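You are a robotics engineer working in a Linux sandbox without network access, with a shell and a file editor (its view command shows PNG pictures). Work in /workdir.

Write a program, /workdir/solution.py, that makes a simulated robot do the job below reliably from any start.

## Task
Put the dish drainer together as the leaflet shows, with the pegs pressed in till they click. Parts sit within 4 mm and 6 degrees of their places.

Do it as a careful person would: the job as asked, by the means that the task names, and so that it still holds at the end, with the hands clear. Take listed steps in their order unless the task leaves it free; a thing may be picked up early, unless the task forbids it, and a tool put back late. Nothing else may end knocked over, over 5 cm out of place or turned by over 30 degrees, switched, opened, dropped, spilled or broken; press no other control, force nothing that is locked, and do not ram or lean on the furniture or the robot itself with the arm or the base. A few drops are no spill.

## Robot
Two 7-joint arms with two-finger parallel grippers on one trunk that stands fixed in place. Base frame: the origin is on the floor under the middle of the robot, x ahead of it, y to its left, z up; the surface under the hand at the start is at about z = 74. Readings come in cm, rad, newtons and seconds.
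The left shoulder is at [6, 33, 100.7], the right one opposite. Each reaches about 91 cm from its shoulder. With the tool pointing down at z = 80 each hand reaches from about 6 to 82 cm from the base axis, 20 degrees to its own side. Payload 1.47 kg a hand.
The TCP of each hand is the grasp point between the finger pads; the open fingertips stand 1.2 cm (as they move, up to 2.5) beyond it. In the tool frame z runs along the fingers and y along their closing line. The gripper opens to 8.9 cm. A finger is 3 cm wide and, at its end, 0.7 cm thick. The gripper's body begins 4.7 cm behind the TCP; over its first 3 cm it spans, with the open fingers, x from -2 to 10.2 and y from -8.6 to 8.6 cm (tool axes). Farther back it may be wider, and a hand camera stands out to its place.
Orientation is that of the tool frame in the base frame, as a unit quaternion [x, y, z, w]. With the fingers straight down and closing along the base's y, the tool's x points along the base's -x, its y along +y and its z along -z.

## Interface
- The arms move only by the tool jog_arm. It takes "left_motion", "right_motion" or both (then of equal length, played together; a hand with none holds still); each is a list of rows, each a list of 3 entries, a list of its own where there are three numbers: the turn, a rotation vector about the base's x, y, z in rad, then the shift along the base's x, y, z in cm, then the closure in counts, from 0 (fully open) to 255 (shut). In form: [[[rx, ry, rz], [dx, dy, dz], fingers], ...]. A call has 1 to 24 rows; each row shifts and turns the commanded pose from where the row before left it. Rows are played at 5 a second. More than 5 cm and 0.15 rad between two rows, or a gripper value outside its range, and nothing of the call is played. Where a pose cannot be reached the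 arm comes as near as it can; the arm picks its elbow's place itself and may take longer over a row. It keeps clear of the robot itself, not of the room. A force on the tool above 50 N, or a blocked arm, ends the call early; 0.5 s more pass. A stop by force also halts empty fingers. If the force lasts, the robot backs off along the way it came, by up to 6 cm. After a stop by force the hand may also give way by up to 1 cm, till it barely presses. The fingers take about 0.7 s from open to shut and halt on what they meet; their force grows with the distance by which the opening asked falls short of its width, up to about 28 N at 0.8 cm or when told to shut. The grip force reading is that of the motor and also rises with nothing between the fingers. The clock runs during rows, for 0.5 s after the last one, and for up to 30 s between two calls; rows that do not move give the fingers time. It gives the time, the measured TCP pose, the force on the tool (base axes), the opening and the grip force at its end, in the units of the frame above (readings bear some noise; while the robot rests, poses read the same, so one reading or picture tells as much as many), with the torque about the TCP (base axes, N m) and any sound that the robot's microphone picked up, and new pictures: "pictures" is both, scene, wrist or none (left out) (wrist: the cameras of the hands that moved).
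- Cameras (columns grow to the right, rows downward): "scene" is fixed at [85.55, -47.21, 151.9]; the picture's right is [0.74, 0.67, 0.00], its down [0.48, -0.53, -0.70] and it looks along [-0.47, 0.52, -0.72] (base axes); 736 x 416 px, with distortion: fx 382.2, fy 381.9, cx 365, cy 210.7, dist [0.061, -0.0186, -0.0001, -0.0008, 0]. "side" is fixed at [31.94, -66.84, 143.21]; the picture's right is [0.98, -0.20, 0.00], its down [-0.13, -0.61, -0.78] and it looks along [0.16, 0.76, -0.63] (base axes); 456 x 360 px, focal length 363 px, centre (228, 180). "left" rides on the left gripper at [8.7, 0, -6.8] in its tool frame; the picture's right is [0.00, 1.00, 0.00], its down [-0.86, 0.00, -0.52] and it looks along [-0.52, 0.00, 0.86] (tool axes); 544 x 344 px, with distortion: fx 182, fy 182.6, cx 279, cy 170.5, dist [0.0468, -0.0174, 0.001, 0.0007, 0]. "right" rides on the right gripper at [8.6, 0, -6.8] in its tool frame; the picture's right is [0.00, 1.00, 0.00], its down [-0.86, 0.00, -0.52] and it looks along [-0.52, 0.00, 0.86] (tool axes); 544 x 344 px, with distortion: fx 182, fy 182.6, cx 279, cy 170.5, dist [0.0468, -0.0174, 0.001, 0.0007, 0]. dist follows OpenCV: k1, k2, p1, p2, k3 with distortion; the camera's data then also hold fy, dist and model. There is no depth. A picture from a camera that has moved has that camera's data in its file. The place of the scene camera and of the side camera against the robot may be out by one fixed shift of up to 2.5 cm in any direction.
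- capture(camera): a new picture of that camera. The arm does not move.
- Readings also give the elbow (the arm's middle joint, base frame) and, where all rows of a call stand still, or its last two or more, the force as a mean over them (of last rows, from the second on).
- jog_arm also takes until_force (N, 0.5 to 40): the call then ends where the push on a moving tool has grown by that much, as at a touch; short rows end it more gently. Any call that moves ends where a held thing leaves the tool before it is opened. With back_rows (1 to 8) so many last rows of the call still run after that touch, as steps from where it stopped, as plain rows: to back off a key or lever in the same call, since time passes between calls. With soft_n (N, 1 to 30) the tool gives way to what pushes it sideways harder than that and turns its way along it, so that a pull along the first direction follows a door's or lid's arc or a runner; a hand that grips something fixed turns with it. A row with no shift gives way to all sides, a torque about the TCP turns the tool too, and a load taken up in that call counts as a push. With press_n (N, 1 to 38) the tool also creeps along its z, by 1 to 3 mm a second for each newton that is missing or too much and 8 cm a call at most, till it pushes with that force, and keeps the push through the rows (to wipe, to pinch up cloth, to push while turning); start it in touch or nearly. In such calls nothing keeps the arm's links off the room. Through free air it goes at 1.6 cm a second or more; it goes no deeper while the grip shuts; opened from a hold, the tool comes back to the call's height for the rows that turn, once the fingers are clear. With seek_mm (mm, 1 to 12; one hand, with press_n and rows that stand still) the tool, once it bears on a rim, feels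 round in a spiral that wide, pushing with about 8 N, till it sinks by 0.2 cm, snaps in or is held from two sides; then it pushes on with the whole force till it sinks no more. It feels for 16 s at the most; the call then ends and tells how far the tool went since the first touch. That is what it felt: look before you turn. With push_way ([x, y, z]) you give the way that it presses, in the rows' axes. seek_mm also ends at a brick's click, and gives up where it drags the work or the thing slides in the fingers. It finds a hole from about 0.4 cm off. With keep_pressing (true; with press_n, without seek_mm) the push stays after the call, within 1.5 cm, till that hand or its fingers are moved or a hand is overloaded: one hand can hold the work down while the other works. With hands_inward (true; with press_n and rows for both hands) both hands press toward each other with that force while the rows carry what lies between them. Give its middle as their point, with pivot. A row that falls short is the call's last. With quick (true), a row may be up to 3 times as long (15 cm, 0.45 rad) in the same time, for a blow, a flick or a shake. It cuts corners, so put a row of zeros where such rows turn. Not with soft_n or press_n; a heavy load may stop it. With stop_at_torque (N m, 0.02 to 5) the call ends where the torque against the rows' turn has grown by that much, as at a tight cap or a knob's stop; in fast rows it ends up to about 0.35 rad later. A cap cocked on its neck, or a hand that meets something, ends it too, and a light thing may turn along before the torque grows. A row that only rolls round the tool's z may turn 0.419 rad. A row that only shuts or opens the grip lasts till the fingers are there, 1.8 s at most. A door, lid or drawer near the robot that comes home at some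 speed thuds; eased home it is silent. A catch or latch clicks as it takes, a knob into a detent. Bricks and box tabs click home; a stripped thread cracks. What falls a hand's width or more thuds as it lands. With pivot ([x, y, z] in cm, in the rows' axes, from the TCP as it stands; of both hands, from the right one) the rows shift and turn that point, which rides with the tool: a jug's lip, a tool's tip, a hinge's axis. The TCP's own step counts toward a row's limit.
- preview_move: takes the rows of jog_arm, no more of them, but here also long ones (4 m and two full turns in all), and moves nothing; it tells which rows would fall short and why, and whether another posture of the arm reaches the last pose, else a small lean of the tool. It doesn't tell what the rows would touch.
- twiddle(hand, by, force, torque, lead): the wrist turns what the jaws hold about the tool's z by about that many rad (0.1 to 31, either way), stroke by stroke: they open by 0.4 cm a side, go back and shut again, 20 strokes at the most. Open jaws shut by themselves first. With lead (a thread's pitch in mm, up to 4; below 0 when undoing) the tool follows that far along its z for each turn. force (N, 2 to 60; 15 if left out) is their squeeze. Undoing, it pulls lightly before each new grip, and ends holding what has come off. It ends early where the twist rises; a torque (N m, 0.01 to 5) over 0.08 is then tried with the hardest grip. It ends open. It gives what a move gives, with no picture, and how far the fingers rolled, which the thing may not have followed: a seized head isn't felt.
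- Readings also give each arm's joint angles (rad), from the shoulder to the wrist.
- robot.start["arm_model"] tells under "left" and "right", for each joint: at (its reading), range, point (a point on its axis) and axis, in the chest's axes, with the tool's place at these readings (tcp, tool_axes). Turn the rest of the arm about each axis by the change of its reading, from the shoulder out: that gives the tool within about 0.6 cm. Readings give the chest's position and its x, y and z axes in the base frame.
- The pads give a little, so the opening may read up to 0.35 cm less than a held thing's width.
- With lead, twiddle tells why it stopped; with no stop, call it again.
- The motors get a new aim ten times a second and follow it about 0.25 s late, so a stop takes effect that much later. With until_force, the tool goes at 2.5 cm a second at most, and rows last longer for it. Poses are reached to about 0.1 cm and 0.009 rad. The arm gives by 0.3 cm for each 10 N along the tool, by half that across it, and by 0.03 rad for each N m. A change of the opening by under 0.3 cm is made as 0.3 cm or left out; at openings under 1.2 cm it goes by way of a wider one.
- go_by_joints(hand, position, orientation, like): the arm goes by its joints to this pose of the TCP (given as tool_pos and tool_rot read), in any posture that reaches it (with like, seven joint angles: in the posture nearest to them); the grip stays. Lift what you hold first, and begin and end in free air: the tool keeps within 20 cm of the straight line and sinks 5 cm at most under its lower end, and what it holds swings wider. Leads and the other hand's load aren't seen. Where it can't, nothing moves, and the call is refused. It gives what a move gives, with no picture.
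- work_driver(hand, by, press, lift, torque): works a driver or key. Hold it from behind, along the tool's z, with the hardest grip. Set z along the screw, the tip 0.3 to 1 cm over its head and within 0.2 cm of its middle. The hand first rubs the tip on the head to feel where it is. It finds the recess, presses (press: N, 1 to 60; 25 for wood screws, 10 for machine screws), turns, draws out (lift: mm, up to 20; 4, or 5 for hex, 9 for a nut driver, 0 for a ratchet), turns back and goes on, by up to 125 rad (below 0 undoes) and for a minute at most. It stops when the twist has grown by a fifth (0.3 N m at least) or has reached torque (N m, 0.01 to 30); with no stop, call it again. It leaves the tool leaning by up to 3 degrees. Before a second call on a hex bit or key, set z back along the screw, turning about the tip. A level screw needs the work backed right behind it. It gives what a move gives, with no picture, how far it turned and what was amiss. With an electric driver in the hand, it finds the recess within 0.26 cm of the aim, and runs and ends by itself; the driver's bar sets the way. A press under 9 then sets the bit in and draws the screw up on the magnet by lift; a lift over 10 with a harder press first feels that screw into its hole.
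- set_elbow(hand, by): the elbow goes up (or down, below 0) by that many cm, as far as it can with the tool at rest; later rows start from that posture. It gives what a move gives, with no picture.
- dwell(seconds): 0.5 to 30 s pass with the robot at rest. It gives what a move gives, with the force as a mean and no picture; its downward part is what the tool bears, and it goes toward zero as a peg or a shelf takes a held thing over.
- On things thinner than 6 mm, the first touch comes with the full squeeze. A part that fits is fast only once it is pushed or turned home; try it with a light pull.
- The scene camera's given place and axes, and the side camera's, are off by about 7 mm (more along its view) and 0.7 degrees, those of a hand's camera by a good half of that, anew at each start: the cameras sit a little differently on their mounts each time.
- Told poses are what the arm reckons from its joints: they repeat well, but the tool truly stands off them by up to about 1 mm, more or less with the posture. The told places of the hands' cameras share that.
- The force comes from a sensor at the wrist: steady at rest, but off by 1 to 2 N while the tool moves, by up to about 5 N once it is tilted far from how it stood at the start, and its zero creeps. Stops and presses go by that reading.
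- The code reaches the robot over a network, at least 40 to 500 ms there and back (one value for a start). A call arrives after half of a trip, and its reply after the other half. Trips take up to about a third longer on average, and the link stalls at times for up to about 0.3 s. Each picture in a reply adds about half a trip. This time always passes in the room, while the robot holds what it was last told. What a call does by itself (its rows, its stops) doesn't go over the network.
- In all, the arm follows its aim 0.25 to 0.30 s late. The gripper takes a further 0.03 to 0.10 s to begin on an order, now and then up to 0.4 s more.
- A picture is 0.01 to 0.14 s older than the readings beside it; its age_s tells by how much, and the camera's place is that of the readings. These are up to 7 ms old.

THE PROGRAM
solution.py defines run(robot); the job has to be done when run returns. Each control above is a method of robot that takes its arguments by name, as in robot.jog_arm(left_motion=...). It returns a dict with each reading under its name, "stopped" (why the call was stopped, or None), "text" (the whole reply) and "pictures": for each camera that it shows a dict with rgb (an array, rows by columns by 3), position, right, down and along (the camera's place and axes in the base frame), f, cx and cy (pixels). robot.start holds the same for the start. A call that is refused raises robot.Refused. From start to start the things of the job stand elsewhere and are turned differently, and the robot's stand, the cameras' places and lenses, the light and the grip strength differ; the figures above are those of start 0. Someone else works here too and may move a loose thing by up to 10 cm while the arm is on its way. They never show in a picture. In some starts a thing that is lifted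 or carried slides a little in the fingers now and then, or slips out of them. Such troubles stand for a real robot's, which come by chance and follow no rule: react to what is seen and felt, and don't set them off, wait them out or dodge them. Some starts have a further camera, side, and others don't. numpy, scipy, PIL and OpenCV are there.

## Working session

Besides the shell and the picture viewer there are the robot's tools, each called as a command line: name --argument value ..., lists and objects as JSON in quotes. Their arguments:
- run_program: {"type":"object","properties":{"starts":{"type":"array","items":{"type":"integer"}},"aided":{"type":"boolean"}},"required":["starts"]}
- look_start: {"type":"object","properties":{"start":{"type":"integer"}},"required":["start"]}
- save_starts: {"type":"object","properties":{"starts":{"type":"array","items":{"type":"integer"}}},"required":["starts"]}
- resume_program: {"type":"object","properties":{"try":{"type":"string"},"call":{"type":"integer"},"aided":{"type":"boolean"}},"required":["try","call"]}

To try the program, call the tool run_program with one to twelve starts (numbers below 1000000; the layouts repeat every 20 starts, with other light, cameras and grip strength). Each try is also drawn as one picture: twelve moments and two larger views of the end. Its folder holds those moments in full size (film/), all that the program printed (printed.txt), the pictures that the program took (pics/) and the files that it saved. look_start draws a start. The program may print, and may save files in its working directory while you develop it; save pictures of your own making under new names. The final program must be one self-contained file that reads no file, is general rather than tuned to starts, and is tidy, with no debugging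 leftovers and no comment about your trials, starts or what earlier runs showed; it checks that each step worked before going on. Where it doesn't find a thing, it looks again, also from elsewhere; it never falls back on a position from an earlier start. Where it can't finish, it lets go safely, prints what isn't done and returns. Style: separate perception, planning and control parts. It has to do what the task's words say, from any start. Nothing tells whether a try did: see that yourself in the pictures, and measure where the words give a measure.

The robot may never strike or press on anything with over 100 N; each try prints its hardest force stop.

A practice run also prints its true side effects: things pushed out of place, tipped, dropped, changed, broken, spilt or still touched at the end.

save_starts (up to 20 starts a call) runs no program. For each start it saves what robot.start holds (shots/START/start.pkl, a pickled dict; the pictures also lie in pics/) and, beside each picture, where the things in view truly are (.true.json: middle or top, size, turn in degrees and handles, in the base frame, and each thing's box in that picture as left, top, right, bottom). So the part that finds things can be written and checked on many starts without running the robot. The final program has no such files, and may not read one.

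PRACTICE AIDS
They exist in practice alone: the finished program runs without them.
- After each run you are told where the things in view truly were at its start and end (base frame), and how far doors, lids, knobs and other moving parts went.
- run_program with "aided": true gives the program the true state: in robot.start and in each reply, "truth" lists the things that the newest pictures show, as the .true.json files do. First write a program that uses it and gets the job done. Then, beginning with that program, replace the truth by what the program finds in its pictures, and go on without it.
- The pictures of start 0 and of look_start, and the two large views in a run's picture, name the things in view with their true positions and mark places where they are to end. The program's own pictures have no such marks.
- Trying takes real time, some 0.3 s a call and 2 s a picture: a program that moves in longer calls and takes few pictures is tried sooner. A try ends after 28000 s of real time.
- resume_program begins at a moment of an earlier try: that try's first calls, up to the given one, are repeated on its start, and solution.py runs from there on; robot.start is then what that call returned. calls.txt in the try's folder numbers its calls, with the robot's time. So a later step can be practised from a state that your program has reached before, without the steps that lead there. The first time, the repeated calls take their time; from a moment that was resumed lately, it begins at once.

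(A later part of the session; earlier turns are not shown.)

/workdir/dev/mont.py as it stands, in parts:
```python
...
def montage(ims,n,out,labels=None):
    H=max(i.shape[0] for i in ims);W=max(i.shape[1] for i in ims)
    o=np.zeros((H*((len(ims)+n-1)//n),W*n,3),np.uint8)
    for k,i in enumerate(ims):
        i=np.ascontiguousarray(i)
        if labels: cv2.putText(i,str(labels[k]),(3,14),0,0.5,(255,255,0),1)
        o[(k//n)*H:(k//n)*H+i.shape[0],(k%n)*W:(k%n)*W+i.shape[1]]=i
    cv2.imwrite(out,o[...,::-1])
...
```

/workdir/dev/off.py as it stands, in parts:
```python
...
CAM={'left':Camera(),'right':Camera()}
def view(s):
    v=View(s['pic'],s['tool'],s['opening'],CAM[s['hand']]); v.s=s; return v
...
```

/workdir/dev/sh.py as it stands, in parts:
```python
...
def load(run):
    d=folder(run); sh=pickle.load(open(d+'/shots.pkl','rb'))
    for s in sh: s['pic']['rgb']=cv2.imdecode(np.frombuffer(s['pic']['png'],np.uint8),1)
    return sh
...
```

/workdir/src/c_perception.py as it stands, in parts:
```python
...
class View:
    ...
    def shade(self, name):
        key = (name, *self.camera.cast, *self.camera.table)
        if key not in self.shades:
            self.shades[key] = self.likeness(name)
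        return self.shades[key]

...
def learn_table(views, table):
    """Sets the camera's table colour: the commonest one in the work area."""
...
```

```bash
cd /workdir; sed -n 300,600p src/f_job.py
```

```text
        world, planner = self.world, self.planner
        actions, fewest, finished = 0, len(STEPS), False
        while not finished and actions < self.MOST_ACTIONS and planner.setbacks < self.MOST_SETBACKS:
            actions += 1
            try:
                self.catch_up()
                if world.open_steps():
                    self.advance(*world.open_steps()[0])
                else:
                    self.lookout.inspect_drainer()
                    finished = True
            except Slip as slip:
                print(f"Searching, as {slip}.")
                dbg_trouble(self, slip)  #DBG
                self.lookout.hints.append(slip.place)
            except Trouble as trouble:
                print(f"Looking again, as {trouble}.")
                dbg_trouble(self, trouble)  #DBG
                self.surveyed = False
                planner.setbacks += 1
            if len(world.open_steps()) < fewest:
                actions, fewest, planner.setbacks = 0, len(world.open_steps()), 0
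        self.finish()

    def catch_up(self):
        """Brings what is known of the table up to date."""
        if not self.surveyed:
            self.lookout.survey()
            self.surveyed = True
        if self.world.open_steps():
            self.lookout.search(self.world.open_steps()[0][0])

    def finish(self):
        """Frees and clears the hands, and tells what is left undone."""
        for action, arm in itertools.product((self.put_away, self.lookout.park), self.arms.values()):
            try:
                action(arm)
            except Trouble as trouble:
                print(f"While clearing the hands, {trouble}.")
        undone = [kind.name for kind, _ in self.world.open_steps()]
        print("Not fitted: " + ", ".join(undone) if undone else "All parts are fitted.")

    def advance(self, kind, seat):
        """Takes the next action toward one of the leaflet's steps."""
        arm = next((arm for arm in self.arms.values() if arm.load), None)
        if arm is None:
            return self.fetch(kind, seat)
        if arm.load is not kind:
            return self.put_away(arm)
        target = self.planner.best_target(arm, alike(kind, self.world.base @ seat)) if arm.hold.fitting else None
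        if target is None:
            return self.hand_over(arm, seat)
        return self.insert(arm, inv(self.world.base) @ target)

    def fetch(self, kind, seat):
        """Takes up a part for the seat, or clears something out of its way."""
        if not self.world.loose(kind):
            raise Trouble(f"the {kind.name} wasn't found")
        move = self.planner.next_move(kind, seat)
        if move is None:
            raise Trouble(f"the {kind.name} can't be brought to its place")
        part, plan = move
        self.take(part, plan)
        if plan.target is not None:
            self.put_down(plan.arm, plan.target)

    def take(self, part, plan):
        """Picks the part up."""
        arm, hold, kind, lookout = plan.arm, plan.hold, part.kind, self.lookout
        dbg_step(self, part, plan)  #DBG
        views = []
        if part.astray or part.seat is None and kind in (CUP, SPOUT, DIVIDER):
            tag('see')  #DBG
            views = lookout.around(arm, [part.centre], 17, 3, (30,))
            lookout.measure_part(part, views)

        def before(distance):
            return shift(*(distance * hold.way(part.pose))) @ part.pose @ hold.tool_in_part

        terrain, body = Terrain(self.world), hand_body(plan.opening)
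        clear = next((distance for distance in range(4, 20) if terrain.lift(before(distance), body) == 0), 20)
        arm.open_to(plan.opening)
        if not lookout.go(arm, before(clear)):
            raise Trouble(f"the hand didn't get to the {kind.name}")
        tag('pre')  #DBG
        views.append(arm.look())
        lookout.measure_part(part, views)
        arm.settle(before(clear), tolerance=0.15)
        on_floor = over_floor(self.world, before(0), hold.width) < 0.3 and not hold.fitting
        try:
            if arm.slide(before(0.5 * on_floor)[:3, 3] - arm.pose[:3, 3], 0.6, until_force=4):
                raise Trouble(f"the hand met something on its way to the {kind.name}")
            tag('at')  #DBG
            views.append(arm.look())
            lookout.measure_part(part, views)
            arm.settle(before(0.5 * on_floor), tolerance=0.06)
            if on_floor:
                arm.feel_down(1.3, step=0.1)
                dbg(' floor', over_floor(self.world, arm.pose, arm.opening), arm.reading('contact_force'))  #DBG
            seen = inv(arm.pose) @ part.pose
            arm.grip(kind, gripped(hold, seen), plan.opening)
        except Trouble:
            arm.slide(clear * hold.way(part.pose), 1.5)
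            raise
        way_out = self.planner.way_out(part, hold) if part.astray else np.zeros(3)
        self.world.parts.remove(part)
        tag('lift')  #DBG
        if way_out.any():
            dbg(' way out', way_out)  #DBG
            arm.slide(way_out, 0.5, until_force=8)
        arm.slide((3.5 if part.seat is None else kind.entry + 2) * UP, 0.7)
        lookout.measure_load(arm, arm.look())

    def hand_over(self, giver, seat):
        """Passes the load to the other hand, which takes it with a better hold; puts it down if that can't be done."""
        kind, planner = giver.load, self.planner
        fitting = {arm: planner.fitting_holds(arm, kind, seat) for arm in self.arms.values()}
        for _ in range(4):
            plan = planner.hand_over(giver, giver.hold, kind, fitting)
            if plan is None:
                break
            dbg_hand(giver, plan)  #DBG
            try:
                return self.pass_on(giver, plan)
            except Slip:
                raise
            except Trouble as trouble:
                print(f"Offering it anew, as {trouble}.")
                dbg_trouble(self, trouble)  #DBG
                planner.setbacks += 0.5
        self.put_away(giver)

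    def pass_on(self, giver, plan):
        kind, taker, hold, lookout, terrain = giver.load, plan.arm, plan.hold, self.lookout, Terrain(self.world)
        tag('give')  #DBG
        lookout.go(giver, plan.target @ giver.hold.tool_in_part)
        taker.open_to(plan.opening)
        expected, views = giver.pose @ giver.held, []
        for pose in taking_views(taker, giver, terrain, expected, hold):
            taker.travel(pose, terrain)
            views.append(taker.look())
        pose = lookout.measure_offered(giver, views)
        if offset_between(kind, pose, expected) > 2 or next(open_beside(giver.hold, kind, [hold], 0.25), None) is None:
            raise Trouble(f"the {kind.name} has shifted in the {giver.hand} hand")
        try:
            for distance in (4, 0):
                if taker.follow(straight(taker.pose, pose @ hold.tool_in_part @ shift(z=-distance), 0.8), until_force=4):
                    raise Trouble("the hands met")
                tag('take')  #DBG
                views.append(taker.look())
                pose = lookout.measure_offered(giver, views)
            taker.settle(pose @ hold.tool_in_part, tolerance=0.06)
            taker.grip(kind, gripped(hold, inv(taker.pose) @ pose), plan.opening)
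        except Trouble:
            taker.back_off(HAND_OVER_WAY)
            raise
        giver.open_to(giver.hold.release)
        giver.back_off(HAND_OVER_WAY)
        tag('taken')  #DBG
        lookout.measure_load(taker, taker.look(), [giver.look().without_hand(taker.pose, gripper_boxes(taker.opening))])

    def let_go(self, arm, part):
        """Leaves the load where it is, as `part`."""
        hold = arm.hold
        arm.open_to(hold.release)
        self.world.parts.append(part)
        arm.slide(5 * hold.way(part.pose), 1.0)

    def slot_in(self, arm, target):
        """Lets the load down into a slot of its board. True if it went in."""
        self.lookout.go(arm, raised(target @ arm.hold.tool_in_part, 3.5))
        self.lookout.measure_load(arm, arm.look())
        for across in (0, 0.15, -0.15, 0.3, -0.3, 0.45, -0.45):
            arm.slide(0.6 * UP)
            arm.settle(raised(target, 2.3) @ shift(y=across) @ arm.hold.tool_in_part, arm.held[:3, 3])
            arm.feel_down(2.8)
            dbg_in(arm, target, f'slot {across}')  #DBG
            if self.height(arm, target) < 0.7:
                return True
        return False

    def put_down(self, arm, target):
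        """Sets the load down on a free spot or in a slot."""
        part = Part(arm.load, target)
        if any(gap(target, slot) < 0.1 for slot in self.planner.slots(arm.load)):
            part.in_holder = self.slot_in(arm, target)
        else:
            self.lookout.go(arm, raised(target @ arm.hold.tool_in_part, 1.5))
            arm.feel_down(3.5)
        self.let_go(arm, part)
        if part.astray:
            self.world.parts.remove(part)
            self.lookout.search_near(part.centre)

    def put_away(self, arm):
        """Frees the hand."""
        if arm.load:
            target = self.planner.resting_place(arm)
            if target is None:
                raise Trouble(f"there is no place to put the {arm.load.name} down")
            self.put_down(arm, target)

    @staticmethod
    def height(arm, target):
        return (arm.pose @ arm.held)[2, 3] - target[2, 3]

    def peck(self, arm, target, offset, seek):
        """Lets the load down from a little beside the target. True if it went in."""
        kind = arm.load
        if not arm.settle(shift(*offset) @ raised(target, kind.entry + 0.5) @ arm.hold.tool_in_part, arm.held[:3, 3]):
            return False
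        arm.feel_down(min(kind.entry + 1.0, 2.9))
        dbg_in(arm, target, offset)  #DBG
        if seek and self.height(arm, target) > kind.entry - 0.6:
            arm.seek()
            dbg_in(arm, target, 'seek')  #DBG
        if kind is DIVIDER and self.height(arm, target) < kind.entry - 1.0:
            arm.feel_down(self.height(arm, target) + 0.5, step=0.4)
            dbg_in(arm, target, 'on')  #DBG
        touch = self.height(arm, target)
        if 0.2 < touch < kind.entry + {PEG: 0.3, SPOUT: -0.8}.get(kind, -0.15):
            arm.feel_down(touch + 0.3, force=8, step=0.15)
            dbg_in(arm, target, 'push')  #DBG
        if kind is PEG:     # it stops short of the target till it is pressed
            return self.height(arm, target) < max(0.8, touch - 0.45)
        return self.height(arm, target) < 0.55

    def press(self, arm, target):
        """Presses a peg till it clicks."""
        for force in (16, 22, 28):
            arm.feel_down(self.height(arm, target) + 1.0, force=force, step=0.1)
            dbg_in(arm, target, force)  #DBG
            if self.link.readings.get("heard") or self.height(arm, target) < 0.1:
                return
        raise Trouble("the peg didn't click")

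    def insert(self, arm, seat):
        """Puts the load into its seat."""
        world, lookout = self.world, self.lookout
        rounds = [[((0, 0), arm.load is CUP)] + [(offset, False) for offset in self.INNER_PECKS],
                  [((0, 0), True)] + [(offset, False) for offset in self.OUTER_PECKS]]
        for pecks in rounds:
            self.aim(arm, seat)
            for offset, seek in pecks:
                if self.peck(arm, world.base @ seat, offset, seek):
                    return self.fasten(arm, seat)
                arm.slide((showing_height(arm.load) - self.height(arm, world.base @ seat)) * UP, 0.7)
                tag('near')  #DBG
                lookout.measure_load(arm, arm.look(), lookout.side_views(arm))
        arm.hold = replace(arm.hold, fitting=False)
        raise Trouble(f"the {arm.load.name} doesn't go into its seat")

    def aim(self, arm, seat):
        """Measures the base and the load, and brings the load close over its seat, with the other hand watching."""
        world, lookout = self.world, self.lookout
        tag('hover')  #DBG
        views = lookout.tour(arm, [view_of_base(arm, Terrain(world), arm.body, world.base, world.base @ seat @ arm.hold.tool_in_part)])
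        lookout.measure_base(arm, views)
        lookout.measure_load(arm, views[0])
        lookout.go(arm, raised(world.base @ seat @ arm.hold.tool_in_part, showing_height(arm.load)))
        tag('near')  #DBG
        lookout.post_watcher(arm)
        views.append(arm.look())
        lookout.measure_base(arm, views)
        lookout.measure_load(arm, views[1], lookout.side_views(arm))

    def fasten(self, arm, seat):
        """Presses the load home where that is needed, lets go, and checks that it stays."""
        world, kind = self.world, arm.load
        if kind is PEG:
            self.press(arm, world.base @ seat)
        part = Part(kind, world.base @ seat, seat)
        self.let_go(arm, part)
        tag('out')  #DBG
        pose, bias = self.lookout.confirm(arm, part, [arm.look(), *self.lookout.side_views(arm)]), 0.0
        for step in (0.1, 0.1, 0.07, 0.07, 0.05) if kind in HOOPS else ():
            if tilt_of(pose) < 1.6:
                break
            bias -= math.copysign(step, pose[:3, 2] @ part.pose[:3, 1])
            dbg('== straighten', bias)  #DBG
            self.nip(arm, part, carry(part.pose, kind.hold + np.array([0, bias, 0])))
            pose = self.lookout.confirm(arm, part, [arm.look(), *self.lookout.side_views(arm)])

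    def nip(self, arm, part, point):
        """Stands up a hoop that leans in its bores: the fingertips close on its bar so as to bring it to `point`."""
        hold, pads = arm.hold, (0, 0, fingertip(part.kind.width) - 1.0)
        tool = frame((part.pose @ hold.tool_in_part)[:3, :3], point) @ inv(shift(*pads))
        above = shift(*(4 * hold.way(part.pose))) @ tool
        arm.open_to(3.0)
        if gap(arm.pose, above) > 3:
            self.lookout.go(arm, above)
        if arm.settle(above, tolerance=0.15) and arm.settle(tool, pads):
            arm.open_to(0)
            arm.open_to(hold.release)
        arm.slide(5.5 * hold.way(part.pose), 1.0)


def run(robot):
    Job(robot).run()
```

save_starts --starts '[20,21,22,28,40,41,42,43,44,45,46,47,48,49,60,61,62,63,64,65]'

```text
shots/20: start.pkl, pics/000_scene.true.json, pics/000_right.true.json, pics/000_left.true.json, pics/000_side.true.json
shots/21: start.pkl, pics/000_scene.true.json, pics/000_right.true.json, pics/000_left.true.json, pics/000_side.true.json
shots/22: start.pkl, pics/000_scene.true.json, pics/000_right.true.json, pics/000_left.true.json, pics/000_side.true.json
shots/28: start.pkl, pics/000_scene.true.json, pics/000_right.true.json, pics/000_left.true.json, pics/000_side.true.json
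shots/40: start.pkl, pics/000_scene.true.json, pics/000_right.true.json, pics/000_left.true.json, pics/000_side.true.json
shots/41: start.pkl, pics/000_scene.true.json, pics/000_right.true.json, pics/000_left.true.json, pics/000_side.true.json
shots/42: start.pkl, pics/000_scene.true.json, pics/000_right.true.json, pics/000_left.true.json, pics/000_side.true.json
shots/43: start.pkl, pics/000_scene.true.json, pics/000_right.true.json, pics/000_left.true.json, pics/000_side.true.json
shots/44: start.pkl, pics/000_scene.true.json, pics/000_right.true.json, pics/000_left.true.json, pics/000_side.true.json
shots/45: start.pkl, pics/000_scene.true.json, pics/000_right.true.json, pics/000_left.true.json, pics/000_side.true.json
shots/46: start.pkl, pics/000_scene.true.json, pics/000_right.true.json, pics/000_left.true.json, pics/000_side.true.json
shots/47: start.pkl, pics/000_scene.true.json, pics/000_right.true.json, pics/000_left.true.json, pics/000_side.true.json
shots/48: start.pkl, pics/000_scene.true.json, pics/000_right.true.json, pics/000_left.true.json, pics/000_side.true.json
shots/49: start.pkl, pics/000_scene.true.json, pics/000_right.true.json, pics/000_left.true.json, pics/000_side.true.json
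shots/60: start.pkl, pics/000_scene.true.json, pics/000_right.true.json, pics/000_left.true.json, pics/000_side.true.json
shots/61: start.pkl, pics/000_scene.true.json, pics/000_right.true.json, pics/000_left.true.json, pics/000_side.true.json
shots/62: start.pkl, pics/000_scene.true.json, pics/000_right.true.json, pics/000_left.true.json, pics/000_side.true.json
shots/63: start.pkl, pics/000_scene.true.json, pics/000_right.true.json, pics/000_left.true.json, pics/000_side.true.json
shots/64: start.pkl, pics/000_scene.true.json, pics/000_right.true.json, pics/000_left.true.json, pics/000_side.true.json
shots/65: start.pkl, pics/000_scene.true.json, pics/000_right.true.json, pics/000_left.true.json, pics/000_side.true.json
```

```bash
cd /workdir; cat dev/off.py; cat dev/lg.sh; ls shots | head -50
```

```text
import sys,time; sys.path.insert(0,'/workdir/dev')
from sh import *
exec(''.join(open('/workdir/'+f).read() for f in ['src/a_geom.py','src/b_kit.py','src/c_perception.py','src/d_plan.py','src/e_control.py','src/f_job.py','dev/truthworld.py','dev/hooks.py']))
np.set_printoptions(precision=3,suppress=True,linewidth=200)
D['echo']=True
CAM={'left':Camera(),'right':Camera()}
def view(s):
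    v=View(s['pic'],s['tool'],s['opening'],CAM[s['hand']]); v.s=s; return v
def setup(sh):
    B={}
    for h in CAM:
        CAM[h]=Camera(); learn_table([view(s) for s in sh if s['tag']=='over' and s['hand']==h],74)
        vs=[view(s) for s in sh if s['tag']=='calib' and s['hand']==h]; B[h]=calibrate(vs,tbase(vs[0].s))
    return B
def show(v,marks,pose,size=150,sc=3):
    u=v.project(carry(pose,marks.points)) if len(marks.points) else v.project(pose[:3,3][None]); im=draw(v,u,(255,0,0),sc=sc); draw(v,marks.pixels,(0,255,255),im,sc)
    c=((u.min(0)+u.max(0))/2*sc).astype(int); return cv2.getRectSubPix(im,(size*sc,size*sc),(float(c[0]),float(c[1])))
def tbase(s):
    t=[t for t in s['truth'] if t['name']=='drainer base'][0]; return upright(*t['centre'][:2],74,t['yaw'])
def draw(v,pts,col,im=None,sc=3,box=None):
    if im is None: im=cv2.resize(v.s['pic']['rgb'],None,fx=sc,fy=sc,interpolation=cv2.INTER_CUBIC)
    for u in pts:
        if np.isfinite(u).all() and abs(u).max()<5000: cv2.circle(im,(int((u[0]+0.5)*sc*4),int((u[1]+0.5)*sc*4)),4,col,-1,cv2.LINE_AA,2)
    return im
def old(run):
    out=[]
    for s in pickle.load(open(f'/workdir/runs/{run:03d}_start0/shots.pkl','rb')):
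        h=s['cam']; r=s['read']; out.append(dict(tag=s['tag'],hand=h,pic=s['pic'],truth=s['truth'],tool=frame(Rotation.from_quat(r[h+'_tool_rot']).as_matrix(),r[h+'_tool_pos']),opening=r[h+'_opening']))
    return out

KINDS={k.name:k for k,_ in STEPS}
def view2(s):
    v=View(s['pic'],s['tool'],s['opening'],Camera(s['mount'],s['cast'],s['tab'],True)); v.s=s; return v
def world_of(s):
    d=dict(s['world']); d['parts']=[Part(KINDS[n],p,seat,h) for n,p,seat,h in d['parts']]; return World(unknown=0,**d)
#!/bin/bash
# usage: lg.sh RUN START  -- condensed log
cut -c1-${W:-200} /workdir/runs/$(printf %03d $1)_start$2/log.txt | grep -E "${3:-==|TROUBLE|STOP|HEARD|MOVED|BAD|STUCK|UNSEAT|short|END|WORLD|anyhow|offered|floor|way out|Error|line}"
0
1
2
20
21
22
28
3
4
40
41
42
43
44
45
46
47
48
49
5
6
60
61
62
63
64
65
7
8
9
```

```bash
cd /workdir; export OMP_NUM_THREADS=1; python3 - <<'E'
import cv2,numpy as np,glob
ims=[]
for s in [20, 21, 22, 28, 40, 41, 42, 43, 44, 45, 46, 47, 48, 49, 60, 61, 62, 63, 64, 65]:
    im=cv2.imread(f'shots/{s}/pics/000_scene.png'); im=cv2.resize(im,(460,260),interpolation=cv2.INTER_AREA); cv2.putText(im,str(s),(5,20),0,0.7,(0,0,255),2); ims.append(im)
cv2.imwrite('/tmp/a.png',np.vstack([np.hstack(ims[i:i+4]) for i in range(0,20,4)]))
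E
```

```text
(no output)
```

View /tmp/a.png

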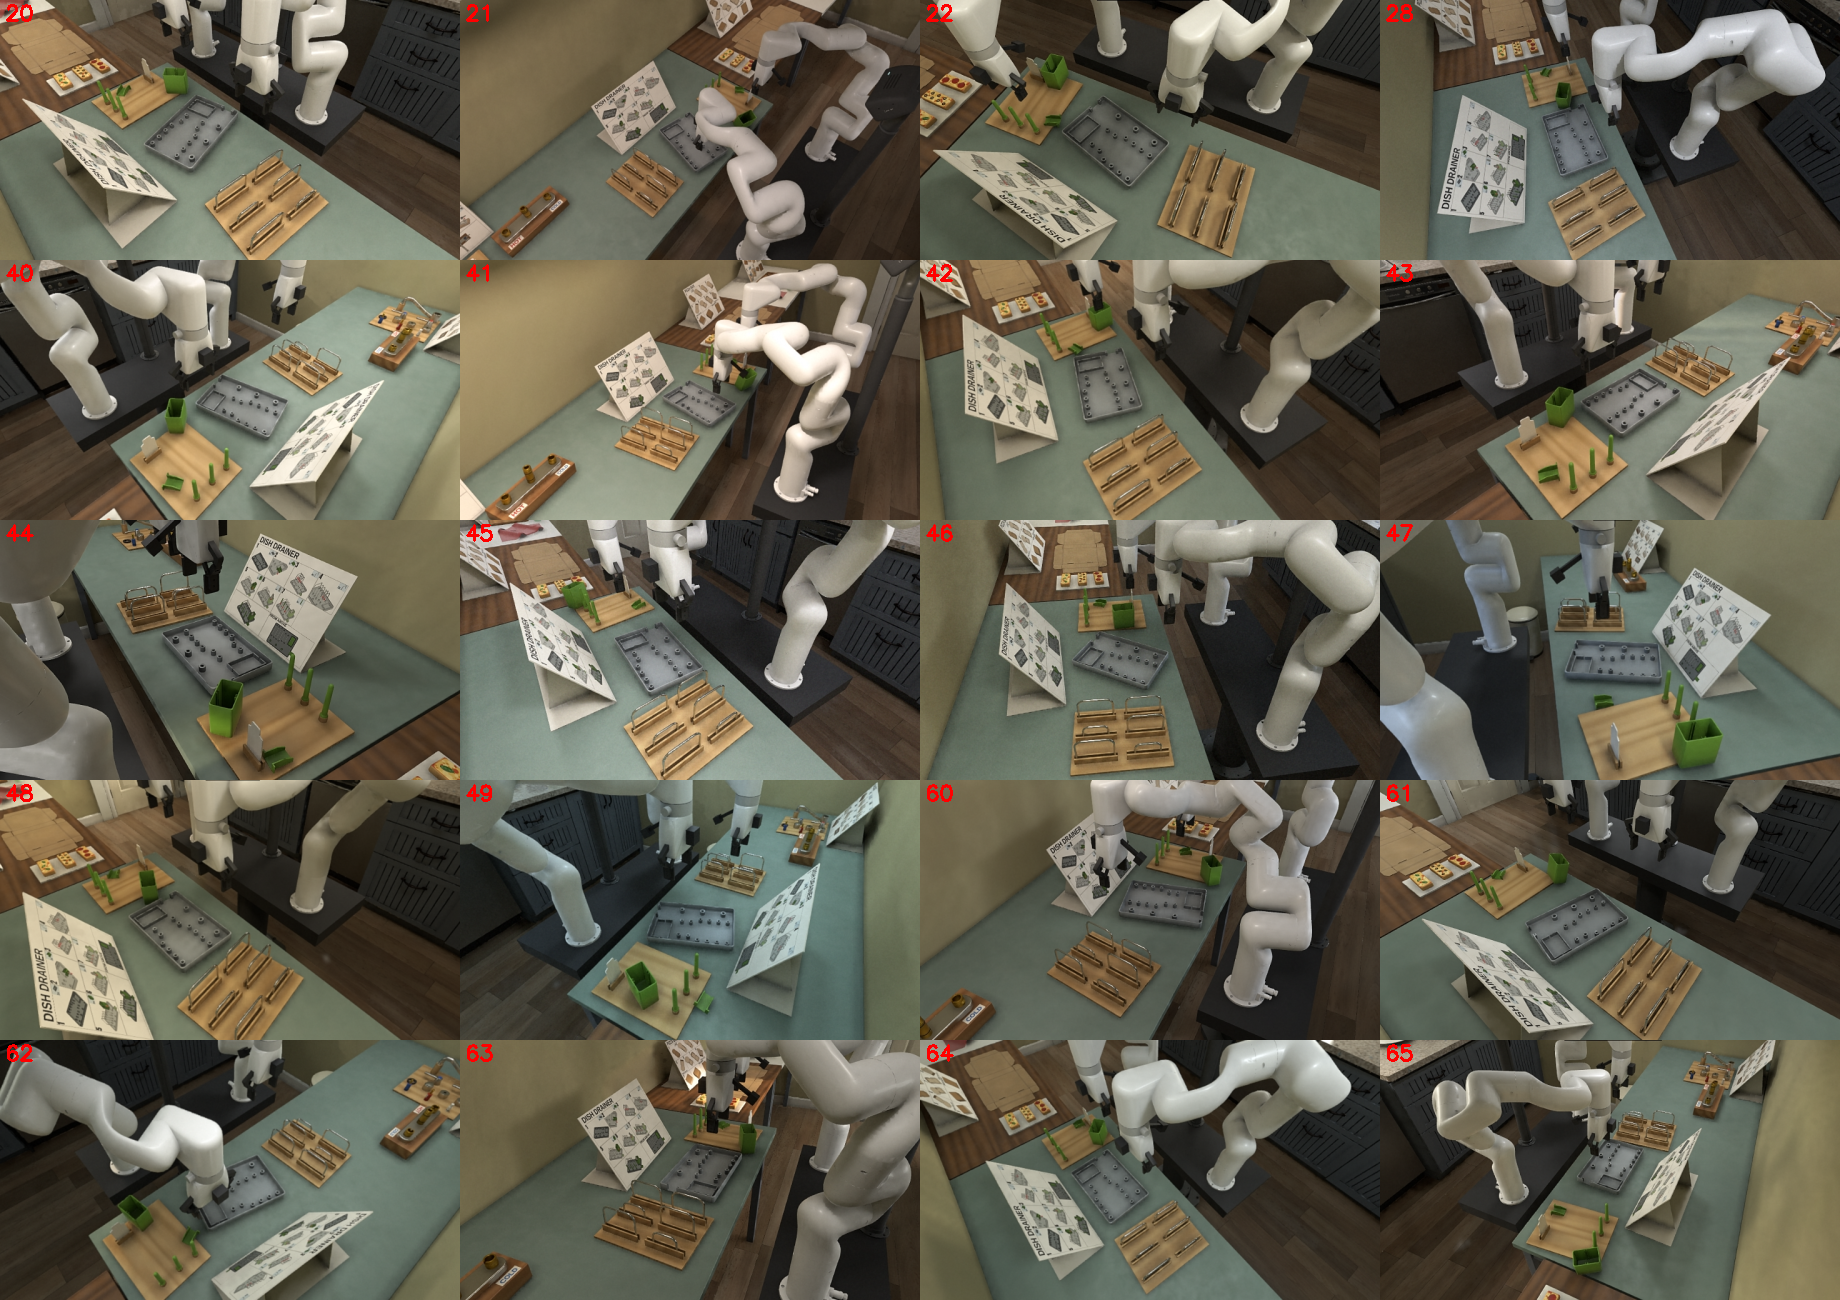

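```bash
cd /workdir/dev; export OMP_NUM_THREADS=1; cat sh.py | head -40; cat > o1.py <<'E'
from off import *
sh=load('17.23')
ov=[s for s in sh if s['tag']=='over'][:6]
vs=[view(s) for s in ov]
for h in CAM: learn_table([v for v in vs if v.s['hand']==h],74); print(h,CAM[h].table)
ims=[]
for v in vs[3:6]:
    ims+= [v.s['pic']['rgb'], (np.dstack([v.shade('wood'),v.shade('table'),v.shade('base')])*255).astype(np.uint8)]
montage(ims,2)
E
python3 o1.py
```

```text
import pickle,cv2,numpy as np,sys,re,glob
sys.path.insert(0,'/workdir/dev')
from mont import montage
def folder(run):
    a=str(run).split('.'); return glob.glob(f'/workdir/runs/{int(a[0]):03d}_start'+(a[1] if len(a)>1 else '*'))[0]
def load(run):
    d=folder(run); sh=pickle.load(open(d+'/shots.pkl','rb'))
    for s in sh: s['pic']['rgb']=cv2.imdecode(np.frombuffer(s['pic']['png'],np.uint8),1)
    return sh
if __name__=='__main__':
    sel=[s for s in load(sys.argv[1]) if re.fullmatch(sys.argv[2],s['tag'])]
    n=int(sys.argv[3]); sc=float(sys.argv[4]); crop=list(map(int,sys.argv[5].split(','))) if len(sys.argv)>5 else [0,0,9999,9999]
    montage([cv2.resize(s['pic']['rgb'][crop[1]:crop[3],crop[0]:crop[2]],None,fx=sc,fy=sc,interpolation=cv2.INTER_CUBIC) for s in sel],n,'/tmp/a.png',[s['tag'] for s in sel])
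left [0.167 0.061 4.753]
right [0.129 0.088 4.662]Traceback (most recent call last):
  File "/workdir/dev/o1.py", line 9, in <module>
    montage(ims,2)
    ~~~~~~~^^^^^^^
TypeError: montage() missing 1 required positional argument: 'out'
```

View /tmp/a.png

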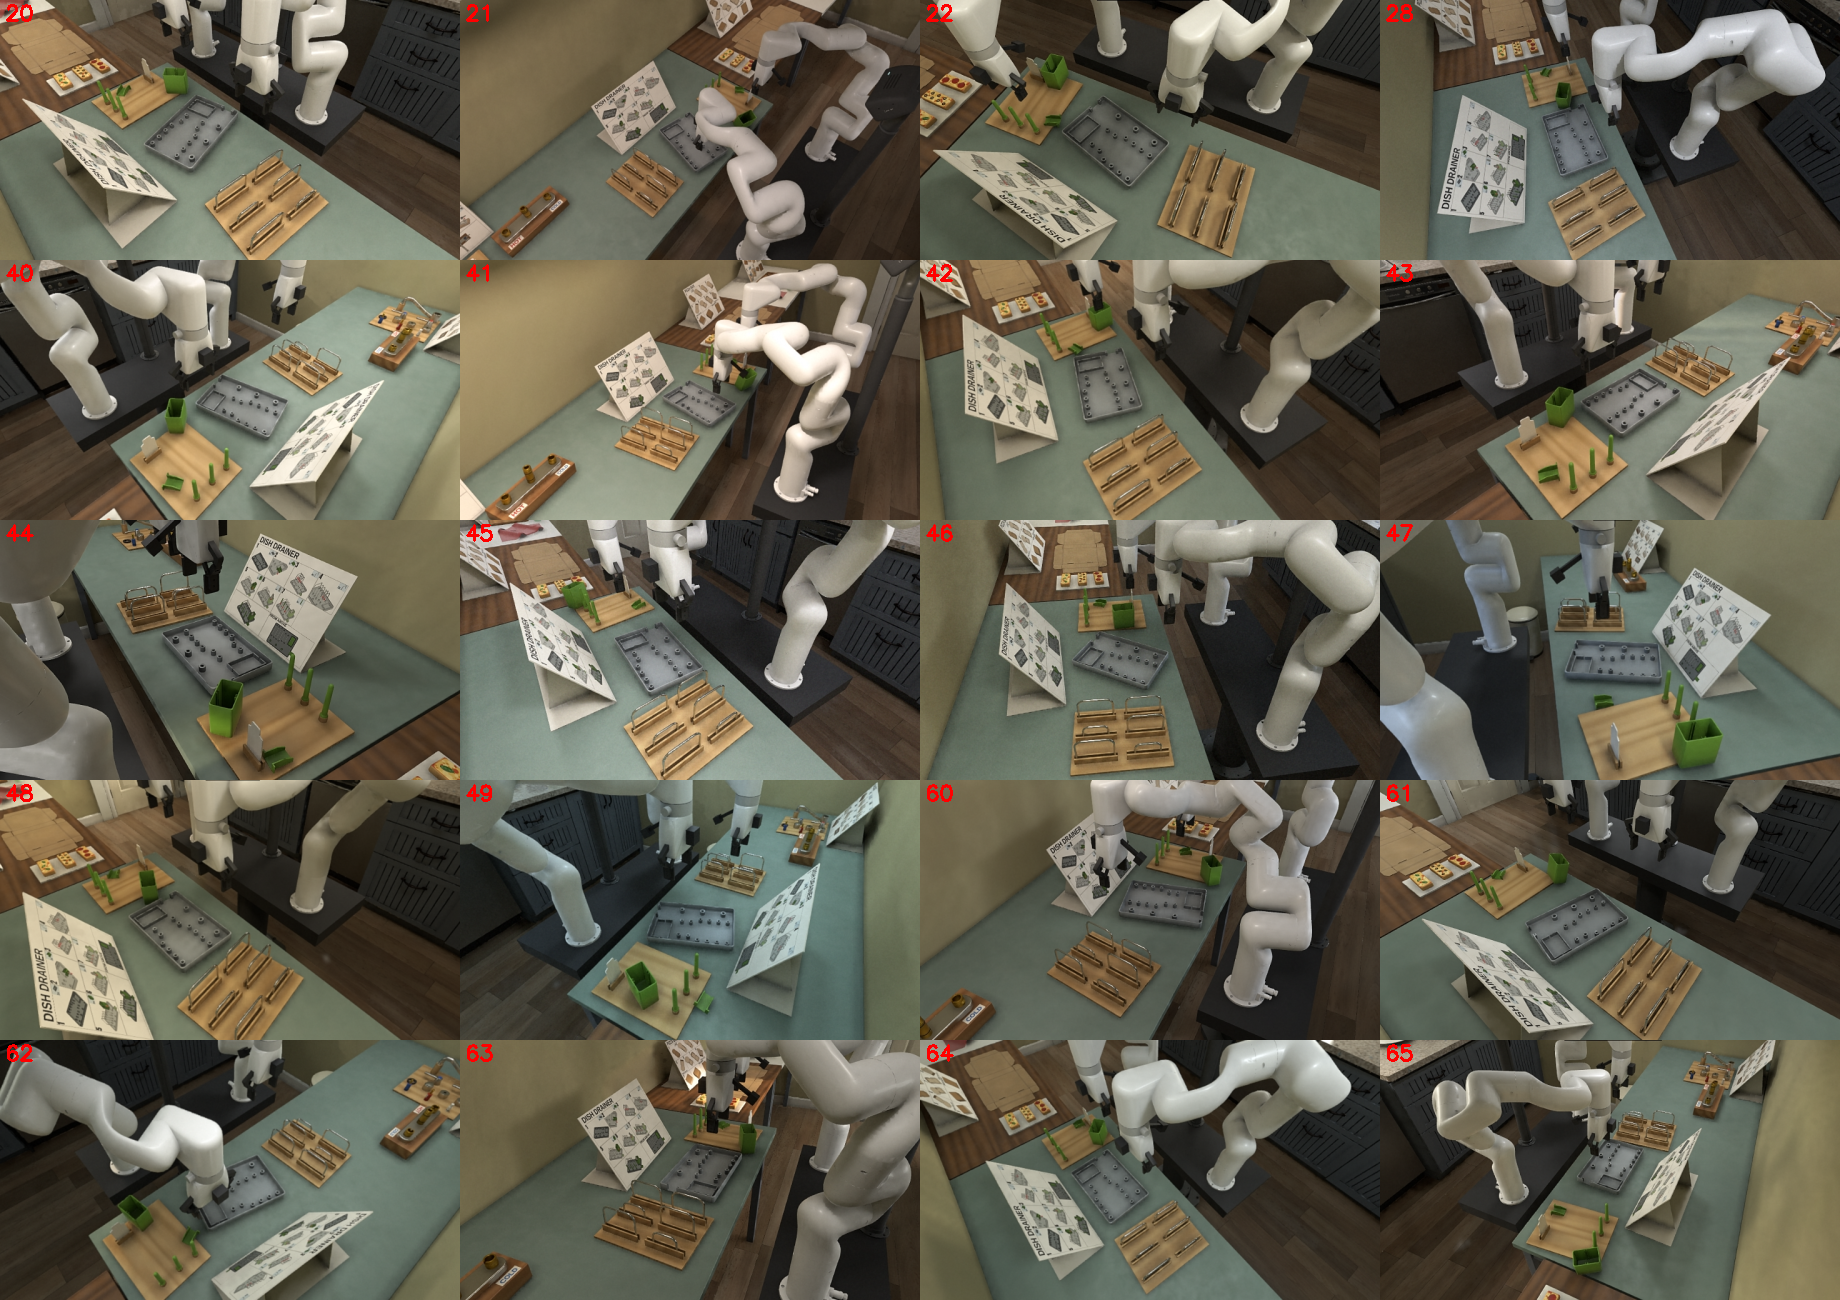

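```bash
cd /workdir/dev; export OMP_NUM_THREADS=1; sed -i "s#montage(ims,2)#montage(ims,2,'/tmp/a.png')#" o1.py; python3 o1.py; cat hooks.py | head -80
```

```text
left [0.167 0.061 4.753]
right [0.129 0.088 4.662]
import pickle,traceback,io
np.set_printoptions(precision=2,suppress=True,linewidth=220)
D=dict(tag='',step='',shots=[],truth=[],all={},calls=0,t=0,log=[],echo=False,early=[])
def dbg(*a):
    s=' '.join(str(round(float(x),3) if isinstance(x,(float,np.floating)) else x) for x in a); D['log'].append(s)
    if D['echo']: print(s)
def tag(t): D['tag']=t
def dbg_call(link,control,arguments):
    D['calls']+=1; r=link.readings; D['t']=r['time']
    if r.get('heard'): dbg('  HEARD',r['heard'],'call',D['calls'],D['tag'])
    if r['stopped'] and 'as much as was asked' not in r['stopped']: dbg('  STOP',D['calls'],D['tag'],r['stopped'][:230],r['left_opening'],r['right_opening'],r['left_tool_pos'],r['right_tool_pos'])
def snap():
    w=D.get('world')
    return w and dict(base=w.base,hoop_board=w.hoop_board,cup_board=w.cup_board,leaflet=w.leaflet,parts=[(p.kind.name,p.pose,p.seat,p.in_holder) for p in w.parts])
def dbg_shot(arm,p):
    D['calls']+=1; q={k:v for k,v in p.items() if k!='rgb'}; q['png']=cv2.imencode('.png',p['rgb'])[1].tobytes()
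    D['shots'].append(dict(tag=D['step']+D['tag'],hand=arm.hand,pic=q,truth=D['truth'],tool=arm.pose,opening=arm.opening,held=arm.held if arm.load else None,kind=arm.load and arm.load.name,call=D['calls'],world=snap(),mount=arm.camera.mount.copy(),cast=arm.camera.cast.copy(),tab=arm.camera.table.copy(),drop=D.get('drop')))
    if D['tag'] in('over','calib','board','rebase','search'): D['early'].extend(D['truth'])
    for t in D['truth']:
        if t['name'] not in KN or t['name'] in('cutlery cup','drain spout'):
            o=D['all'].get(t['name']); c=np.array(t.get('centre') or t.get('top') or [0,0,0])
            if o is not None and norm(o[0]-c)>0.8 and not (arm.load and KN.get(t['name'],[0])[0] is arm.load) and not o[1]: dbg('  MOVED',t['name'],o[0],c,t.get('yaw'),t.get('tilt'),D['step']+D['tag'],'call',D['calls'])
            D['all'][t['name']]=(c,bool(arm.load and KN.get(t['name'],[0])[0] is arm.load))
def true_of(kind,pose):
    c=[t for t in D['truth'] if t['name'] in KN and KN[t['name']][0] is kind]; mid=carry(pose,kind.middle)
    return min(c,key=lambda t:norm(np.array(t['centre'])-mid)) if c else None
def brief(kind,pose):
    t=true_of(kind,pose)
    if t is None: return 'T-'
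    d=np.array(t['centre'])-carry(pose,kind.middle); per=360 if kind is SPOUT else 180
    return f"T d={(d@pose[:3,:3]).round(2)} yaw={0 if kind is PEG else (t['yaw']+KN[t['name']][1]-yaw_of(pose)+per/2)%per-per/2:.1f} tilt={t.get('tilt')}/{tilt_of(pose):.1f}"+(' BAD' if norm(d)>0.35 else '')
def dbg_base(pose):
    for t in D['truth']:
        if t['name']=='drainer base': return f"T d={((np.array(t['centre'][:2])-pose[:2,3])@pose[:2,:2]).round(2)} yaw={(t['yaw']-yaw_of(pose)+180)%360-180:.1f}"
    return ''
def dbg_world(w):
    D['world']=w
    D['truth']=D['early'][::-1]; D['early']=[]; dbg('WORLD t',D['t'],len(w.parts),'base',dbg_base(w.base))
    for p in w.parts:
        if p.seat is None: dbg('  ',p.kind.name,p.pose[:3,3],brief(p.kind,p.pose))
    if D['truth'] and w.leaflet is not None:
        t=world_from(D['truth']).leaflet; dbg('   leaflet',None if t is None else (inv(t)@w.leaflet)[:2,3])
def dbg_part(s,part,fit): dbg(s,D['tag'],fit.matched,fit.sought,carry(inv(part.pose)@fit.pose,part.kind.middle)-part.kind.middle,brief(part.kind,fit.pose))
def dbg_fits(held,k,*fits):
    D['fits']=' '.join(f"| {f.matched}/{f.sought} {carry(inv(held)@f.pose,k.middle)-k.middle} {np.degrees(rotvec(inv(held)@f.pose))[:2].round(1)}" for f in fits)
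def dbg_hand(giver,plan):
    dbg('== hand over to',plan.arm.hand,f"cost {plan.cost:.1f} fitting {plan.hold.fitting} w {plan.hold.width} at {plan.hold.point} leans {180-tilt_of(plan.target@giver.hold.tool_in_part):.0f} {180-tilt_of(plan.target@plan.hold.tool_in_part):.0f} call {D['calls']}")
def dbg_held(arm,fit):
    dbg(' held',D['tag'],round(arm.opening,2),'prior',brief(arm.load,arm.pose@arm.held),D.pop('fits',f'{fit.matched}/{fit.sought}'),'->',brief(arm.load,arm.pose@fit.pose))
def dbg_step(job,part,plan):
    D['step']=f"{len(job.world.seated())}{part.kind.name[:3]}_"
    dbg('==',D['step'],plan.arm.hand,f"cost {plan.cost:.1f} lean {180-tilt_of(part.pose@plan.hold.tool_in_part):.0f} w {plan.hold.width} at {plan.hold.point} fitting {plan.hold.fitting} aside {plan.target is not None} t {D['t']} call {D['calls']}")
def dbg_in(arm,target,what):
    dbg(' in',np.array(what),(inv(target)@arm.pose@arm.held)[:3,3],'call',D['calls'])
def dbg_trouble(job,trouble): dbg('TROUBLE',D['step']+D['tag'],trouble,'call',D['calls']); D['step']+='R'
class Spy:
    def __init__(s,r): s.r=r; s.start=r.start; s.Refused=r.Refused
    def __getattr__(s,n): return getattr(s.r,n)
    def capture(s,**k):
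        r=s.r.capture(**k); D['truth']=r.get('truth') or []; return r
_run=run
def run(robot):
    try: _run(Spy(robot))
    except Exception: dbg(traceback.format_exc()); raise
    finally:
        dbg('END t',D['t'],'calls',D['calls'],'pics',len(D['shots']))
        pickle.dump(D['shots'],open('shots.pkl','wb')); open('log.txt','w').write('\n'.join(D['log'])+'\n')
```

View /tmp/a.png

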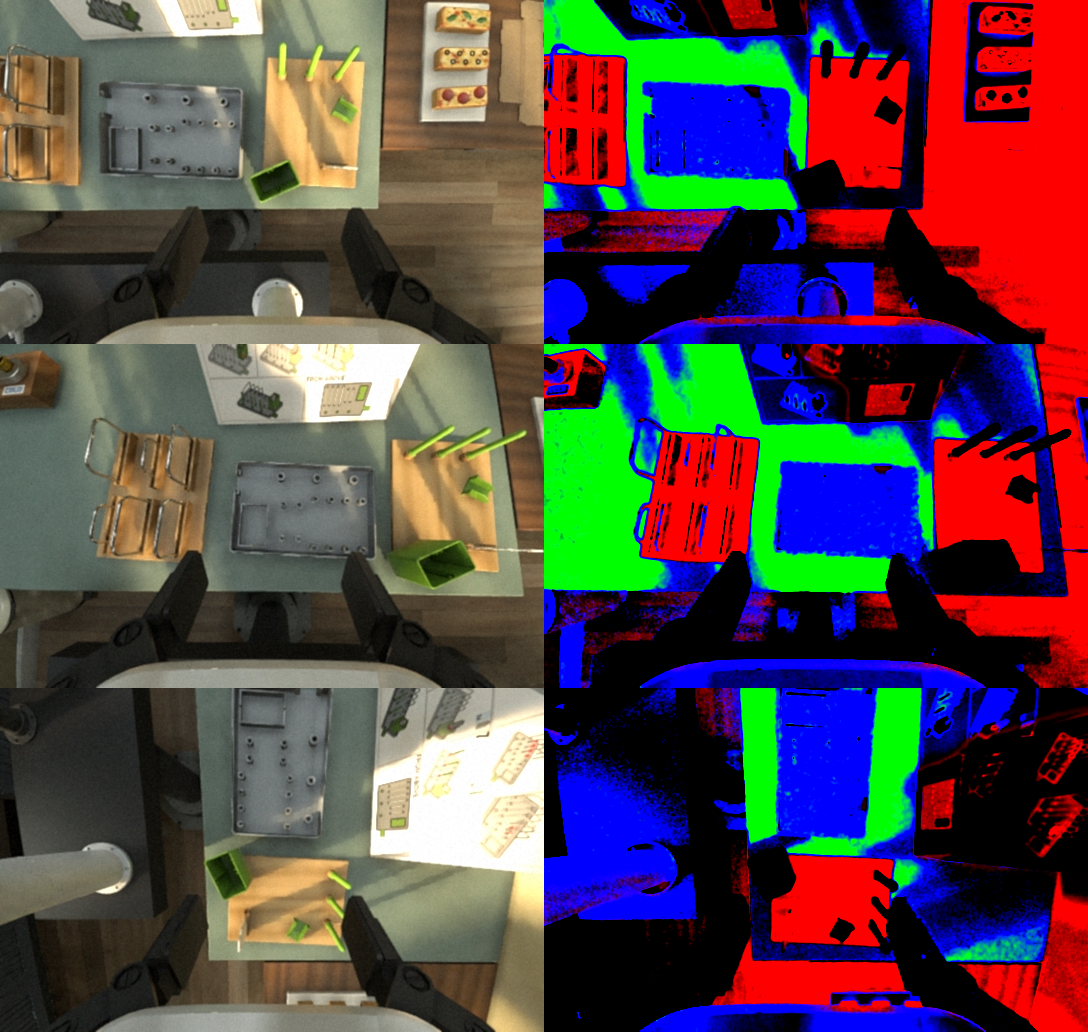

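save_starts --starts '[66,67,68,69,80,81,82,83,84,85,86,87,88,89,100,101,102,103,104,105]'

```text
shots/66: start.pkl, pics/000_scene.true.json, pics/000_right.true.json, pics/000_left.true.json, pics/000_side.true.json
shots/67: start.pkl, pics/000_scene.true.json, pics/000_right.true.json, pics/000_left.true.json, pics/000_side.true.json
shots/68: start.pkl, pics/000_scene.true.json, pics/000_right.true.json, pics/000_left.true.json, pics/000_side.true.json
shots/69: start.pkl, pics/000_scene.true.json, pics/000_right.true.json, pics/000_left.true.json, pics/000_side.true.json
shots/80: start.pkl, pics/000_scene.true.json, pics/000_right.true.json, pics/000_left.true.json, pics/000_side.true.json
shots/81: start.pkl, pics/000_scene.true.json, pics/000_right.true.json, pics/000_left.true.json, pics/000_side.true.json
shots/82: start.pkl, pics/000_scene.true.json, pics/000_right.true.json, pics/000_left.true.json, pics/000_side.true.json
shots/83: start.pkl, pics/000_scene.true.json, pics/000_right.true.json, pics/000_left.true.json, pics/000_side.true.json
shots/84: start.pkl, pics/000_scene.true.json, pics/000_right.true.json, pics/000_left.true.json, pics/000_side.true.json
shots/85: start.pkl, pics/000_scene.true.json, pics/000_right.true.json, pics/000_left.true.json, pics/000_side.true.json
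shots/86: start.pkl, pics/000_scene.true.json, pics/000_right.true.json, pics/000_left.true.json, pics/000_side.true.json
shots/87: start.pkl, pics/000_scene.true.json, pics/000_right.true.json, pics/000_left.true.json, pics/000_side.true.json
shots/88: start.pkl, pics/000_scene.true.json, pics/000_right.true.json, pics/000_left.true.json, pics/000_side.true.json
shots/89: start.pkl, pics/000_scene.true.json, pics/000_right.true.json, pics/000_left.true.json, pics/000_side.true.json
shots/100: start.pkl, pics/000_scene.true.json, pics/000_right.true.json, pics/000_left.true.json, pics/000_side.true.json
shots/101: start.pkl, pics/000_scene.true.json, pics/000_right.true.json, pics/000_left.true.json, pics/000_side.true.json
shots/102: start.pkl, pics/000_scene.true.json, pics/000_right.true.json, pics/000_left.true.json, pics/000_side.true.json
shots/103: start.pkl, pics/000_scene.true.json, pics/000_right.true.json, pics/000_left.true.json, pics/000_side.true.json
shots/104: start.pkl, pics/000_scene.true.json, pics/000_right.true.json, pics/000_left.true.json, pics/000_side.true.json
shots/105: start.pkl, pics/000_scene.true.json, pics/000_right.true.json, pics/000_left.true.json, pics/000_side.true.json
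```

save_starts --starts '[106,107,108,109,120,121,122,123,124,125,126,127,128,129,140,141,142,143,144,145]'

```text
shots/106: start.pkl, pics/000_scene.true.json, pics/000_right.true.json, pics/000_left.true.json, pics/000_side.true.json
shots/107: start.pkl, pics/000_scene.true.json, pics/000_right.true.json, pics/000_left.true.json, pics/000_side.true.json
shots/108: start.pkl, pics/000_scene.true.json, pics/000_right.true.json, pics/000_left.true.json, pics/000_side.true.json
shots/109: start.pkl, pics/000_scene.true.json, pics/000_right.true.json, pics/000_left.true.json, pics/000_side.true.json
shots/120: start.pkl, pics/000_scene.true.json, pics/000_right.true.json, pics/000_left.true.json, pics/000_side.true.json
shots/121: start.pkl, pics/000_scene.true.json, pics/000_right.true.json, pics/000_left.true.json, pics/000_side.true.json
shots/122: start.pkl, pics/000_scene.true.json, pics/000_right.true.json, pics/000_left.true.json, pics/000_side.true.json
shots/123: start.pkl, pics/000_scene.true.json, pics/000_right.true.json, pics/000_left.true.json, pics/000_side.true.json
shots/124: start.pkl, pics/000_scene.true.json, pics/000_right.true.json, pics/000_left.true.json, pics/000_side.true.json
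shots/125: start.pkl, pics/000_scene.true.json, pics/000_right.true.json, pics/000_left.true.json, pics/000_side.true.json
shots/126: start.pkl, pics/000_scene.true.json, pics/000_right.true.json, pics/000_left.true.json, pics/000_side.true.json
shots/127: start.pkl, pics/000_scene.true.json, pics/000_right.true.json, pics/000_left.true.json, pics/000_side.true.json
shots/128: start.pkl, pics/000_scene.true.json, pics/000_right.true.json, pics/000_left.true.json, pics/000_side.true.json
shots/129: start.pkl, pics/000_scene.true.json, pics/000_right.true.json, pics/000_left.true.json, pics/000_side.true.json
shots/140: start.pkl, pics/000_scene.true.json, pics/000_right.true.json, pics/000_left.true.json, pics/000_side.true.json
shots/141: start.pkl, pics/000_scene.true.json, pics/000_right.true.json, pics/000_left.true.json, pics/000_side.true.json
shots/142: start.pkl, pics/000_scene.true.json, pics/000_right.true.json, pics/000_left.true.json, pics/000_side.true.json
shots/143: start.pkl, pics/000_scene.true.json, pics/000_right.true.json, pics/000_left.true.json, pics/000_side.true.json
shots/144: start.pkl, pics/000_scene.true.json, pics/000_right.true.json, pics/000_left.true.json, pics/000_side.true.json
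shots/145: start.pkl, pics/000_scene.true.json, pics/000_right.true.json, pics/000_left.true.json, pics/000_side.true.json
```

save_starts --starts '[146,147,148,149,160,161,162,163,164,165,166,167,168,169,180,181,182,183,184,185]'

```text
shots/146: start.pkl, pics/000_scene.true.json, pics/000_right.true.json, pics/000_left.true.json, pics/000_side.true.json
shots/147: start.pkl, pics/000_scene.true.json, pics/000_right.true.json, pics/000_left.true.json, pics/000_side.true.json
shots/148: start.pkl, pics/000_scene.true.json, pics/000_right.true.json, pics/000_left.true.json, pics/000_side.true.json
shots/149: start.pkl, pics/000_scene.true.json, pics/000_right.true.json, pics/000_left.true.json, pics/000_side.true.json
shots/160: start.pkl, pics/000_scene.true.json, pics/000_right.true.json, pics/000_left.true.json, pics/000_side.true.json
shots/161: start.pkl, pics/000_scene.true.json, pics/000_right.true.json, pics/000_left.true.json, pics/000_side.true.json
shots/162: start.pkl, pics/000_scene.true.json, pics/000_right.true.json, pics/000_left.true.json, pics/000_side.true.json
shots/163: start.pkl, pics/000_scene.true.json, pics/000_right.true.json, pics/000_left.true.json, pics/000_side.true.json
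shots/164: start.pkl, pics/000_scene.true.json, pics/000_right.true.json, pics/000_left.true.json, pics/000_side.true.json
shots/165: start.pkl, pics/000_scene.true.json, pics/000_right.true.json, pics/000_left.true.json, pics/000_side.true.json
shots/166: start.pkl, pics/000_scene.true.json, pics/000_right.true.json, pics/000_left.true.json, pics/000_side.true.json
shots/167: start.pkl, pics/000_scene.true.json, pics/000_right.true.json, pics/000_left.true.json, pics/000_side.true.json
shots/168: start.pkl, pics/000_scene.true.json, pics/000_right.true.json, pics/000_left.true.json, pics/000_side.true.json
shots/169: start.pkl, pics/000_scene.true.json, pics/000_right.true.json, pics/000_left.true.json, pics/000_side.true.json
shots/180: start.pkl, pics/000_scene.true.json, pics/000_right.true.json, pics/000_left.true.json, pics/000_side.true.json
shots/181: start.pkl, pics/000_scene.true.json, pics/000_right.true.json, pics/000_left.true.json, pics/000_side.true.json
shots/182: start.pkl, pics/000_scene.true.json, pics/000_right.true.json, pics/000_left.true.json, pics/000_side.true.json
shots/183: start.pkl, pics/000_scene.true.json, pics/000_right.true.json, pics/000_left.true.json, pics/000_side.true.json
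shots/184: start.pkl, pics/000_scene.true.json, pics/000_right.true.json, pics/000_left.true.json, pics/000_side.true.json
shots/185: start.pkl, pics/000_scene.true.json, pics/000_right.true.json, pics/000_left.true.json, pics/000_side.true.json
```

```bash
cd /workdir; export OMP_NUM_THREADS=1; python3 - <<'E'
import cv2,numpy as np,glob,os
ims=[]
S=sorted(int(d) for d in os.listdir('shots') if int(d)>=20)
for s in S:
    im=cv2.imread(f'shots/{s}/pics/000_right.png')[:260,60:480]; im=cv2.resize(im,(196,122),interpolation=cv2.INTER_AREA); cv2.putText(im,str(s),(3,16),0,0.55,(0,0,255),2); ims.append(im)
cv2.imwrite('/tmp/a.png',np.vstack([np.hstack(ims[i:i+8]) for i in range(0,80,8)]))
E
```

```text
(no output)
```

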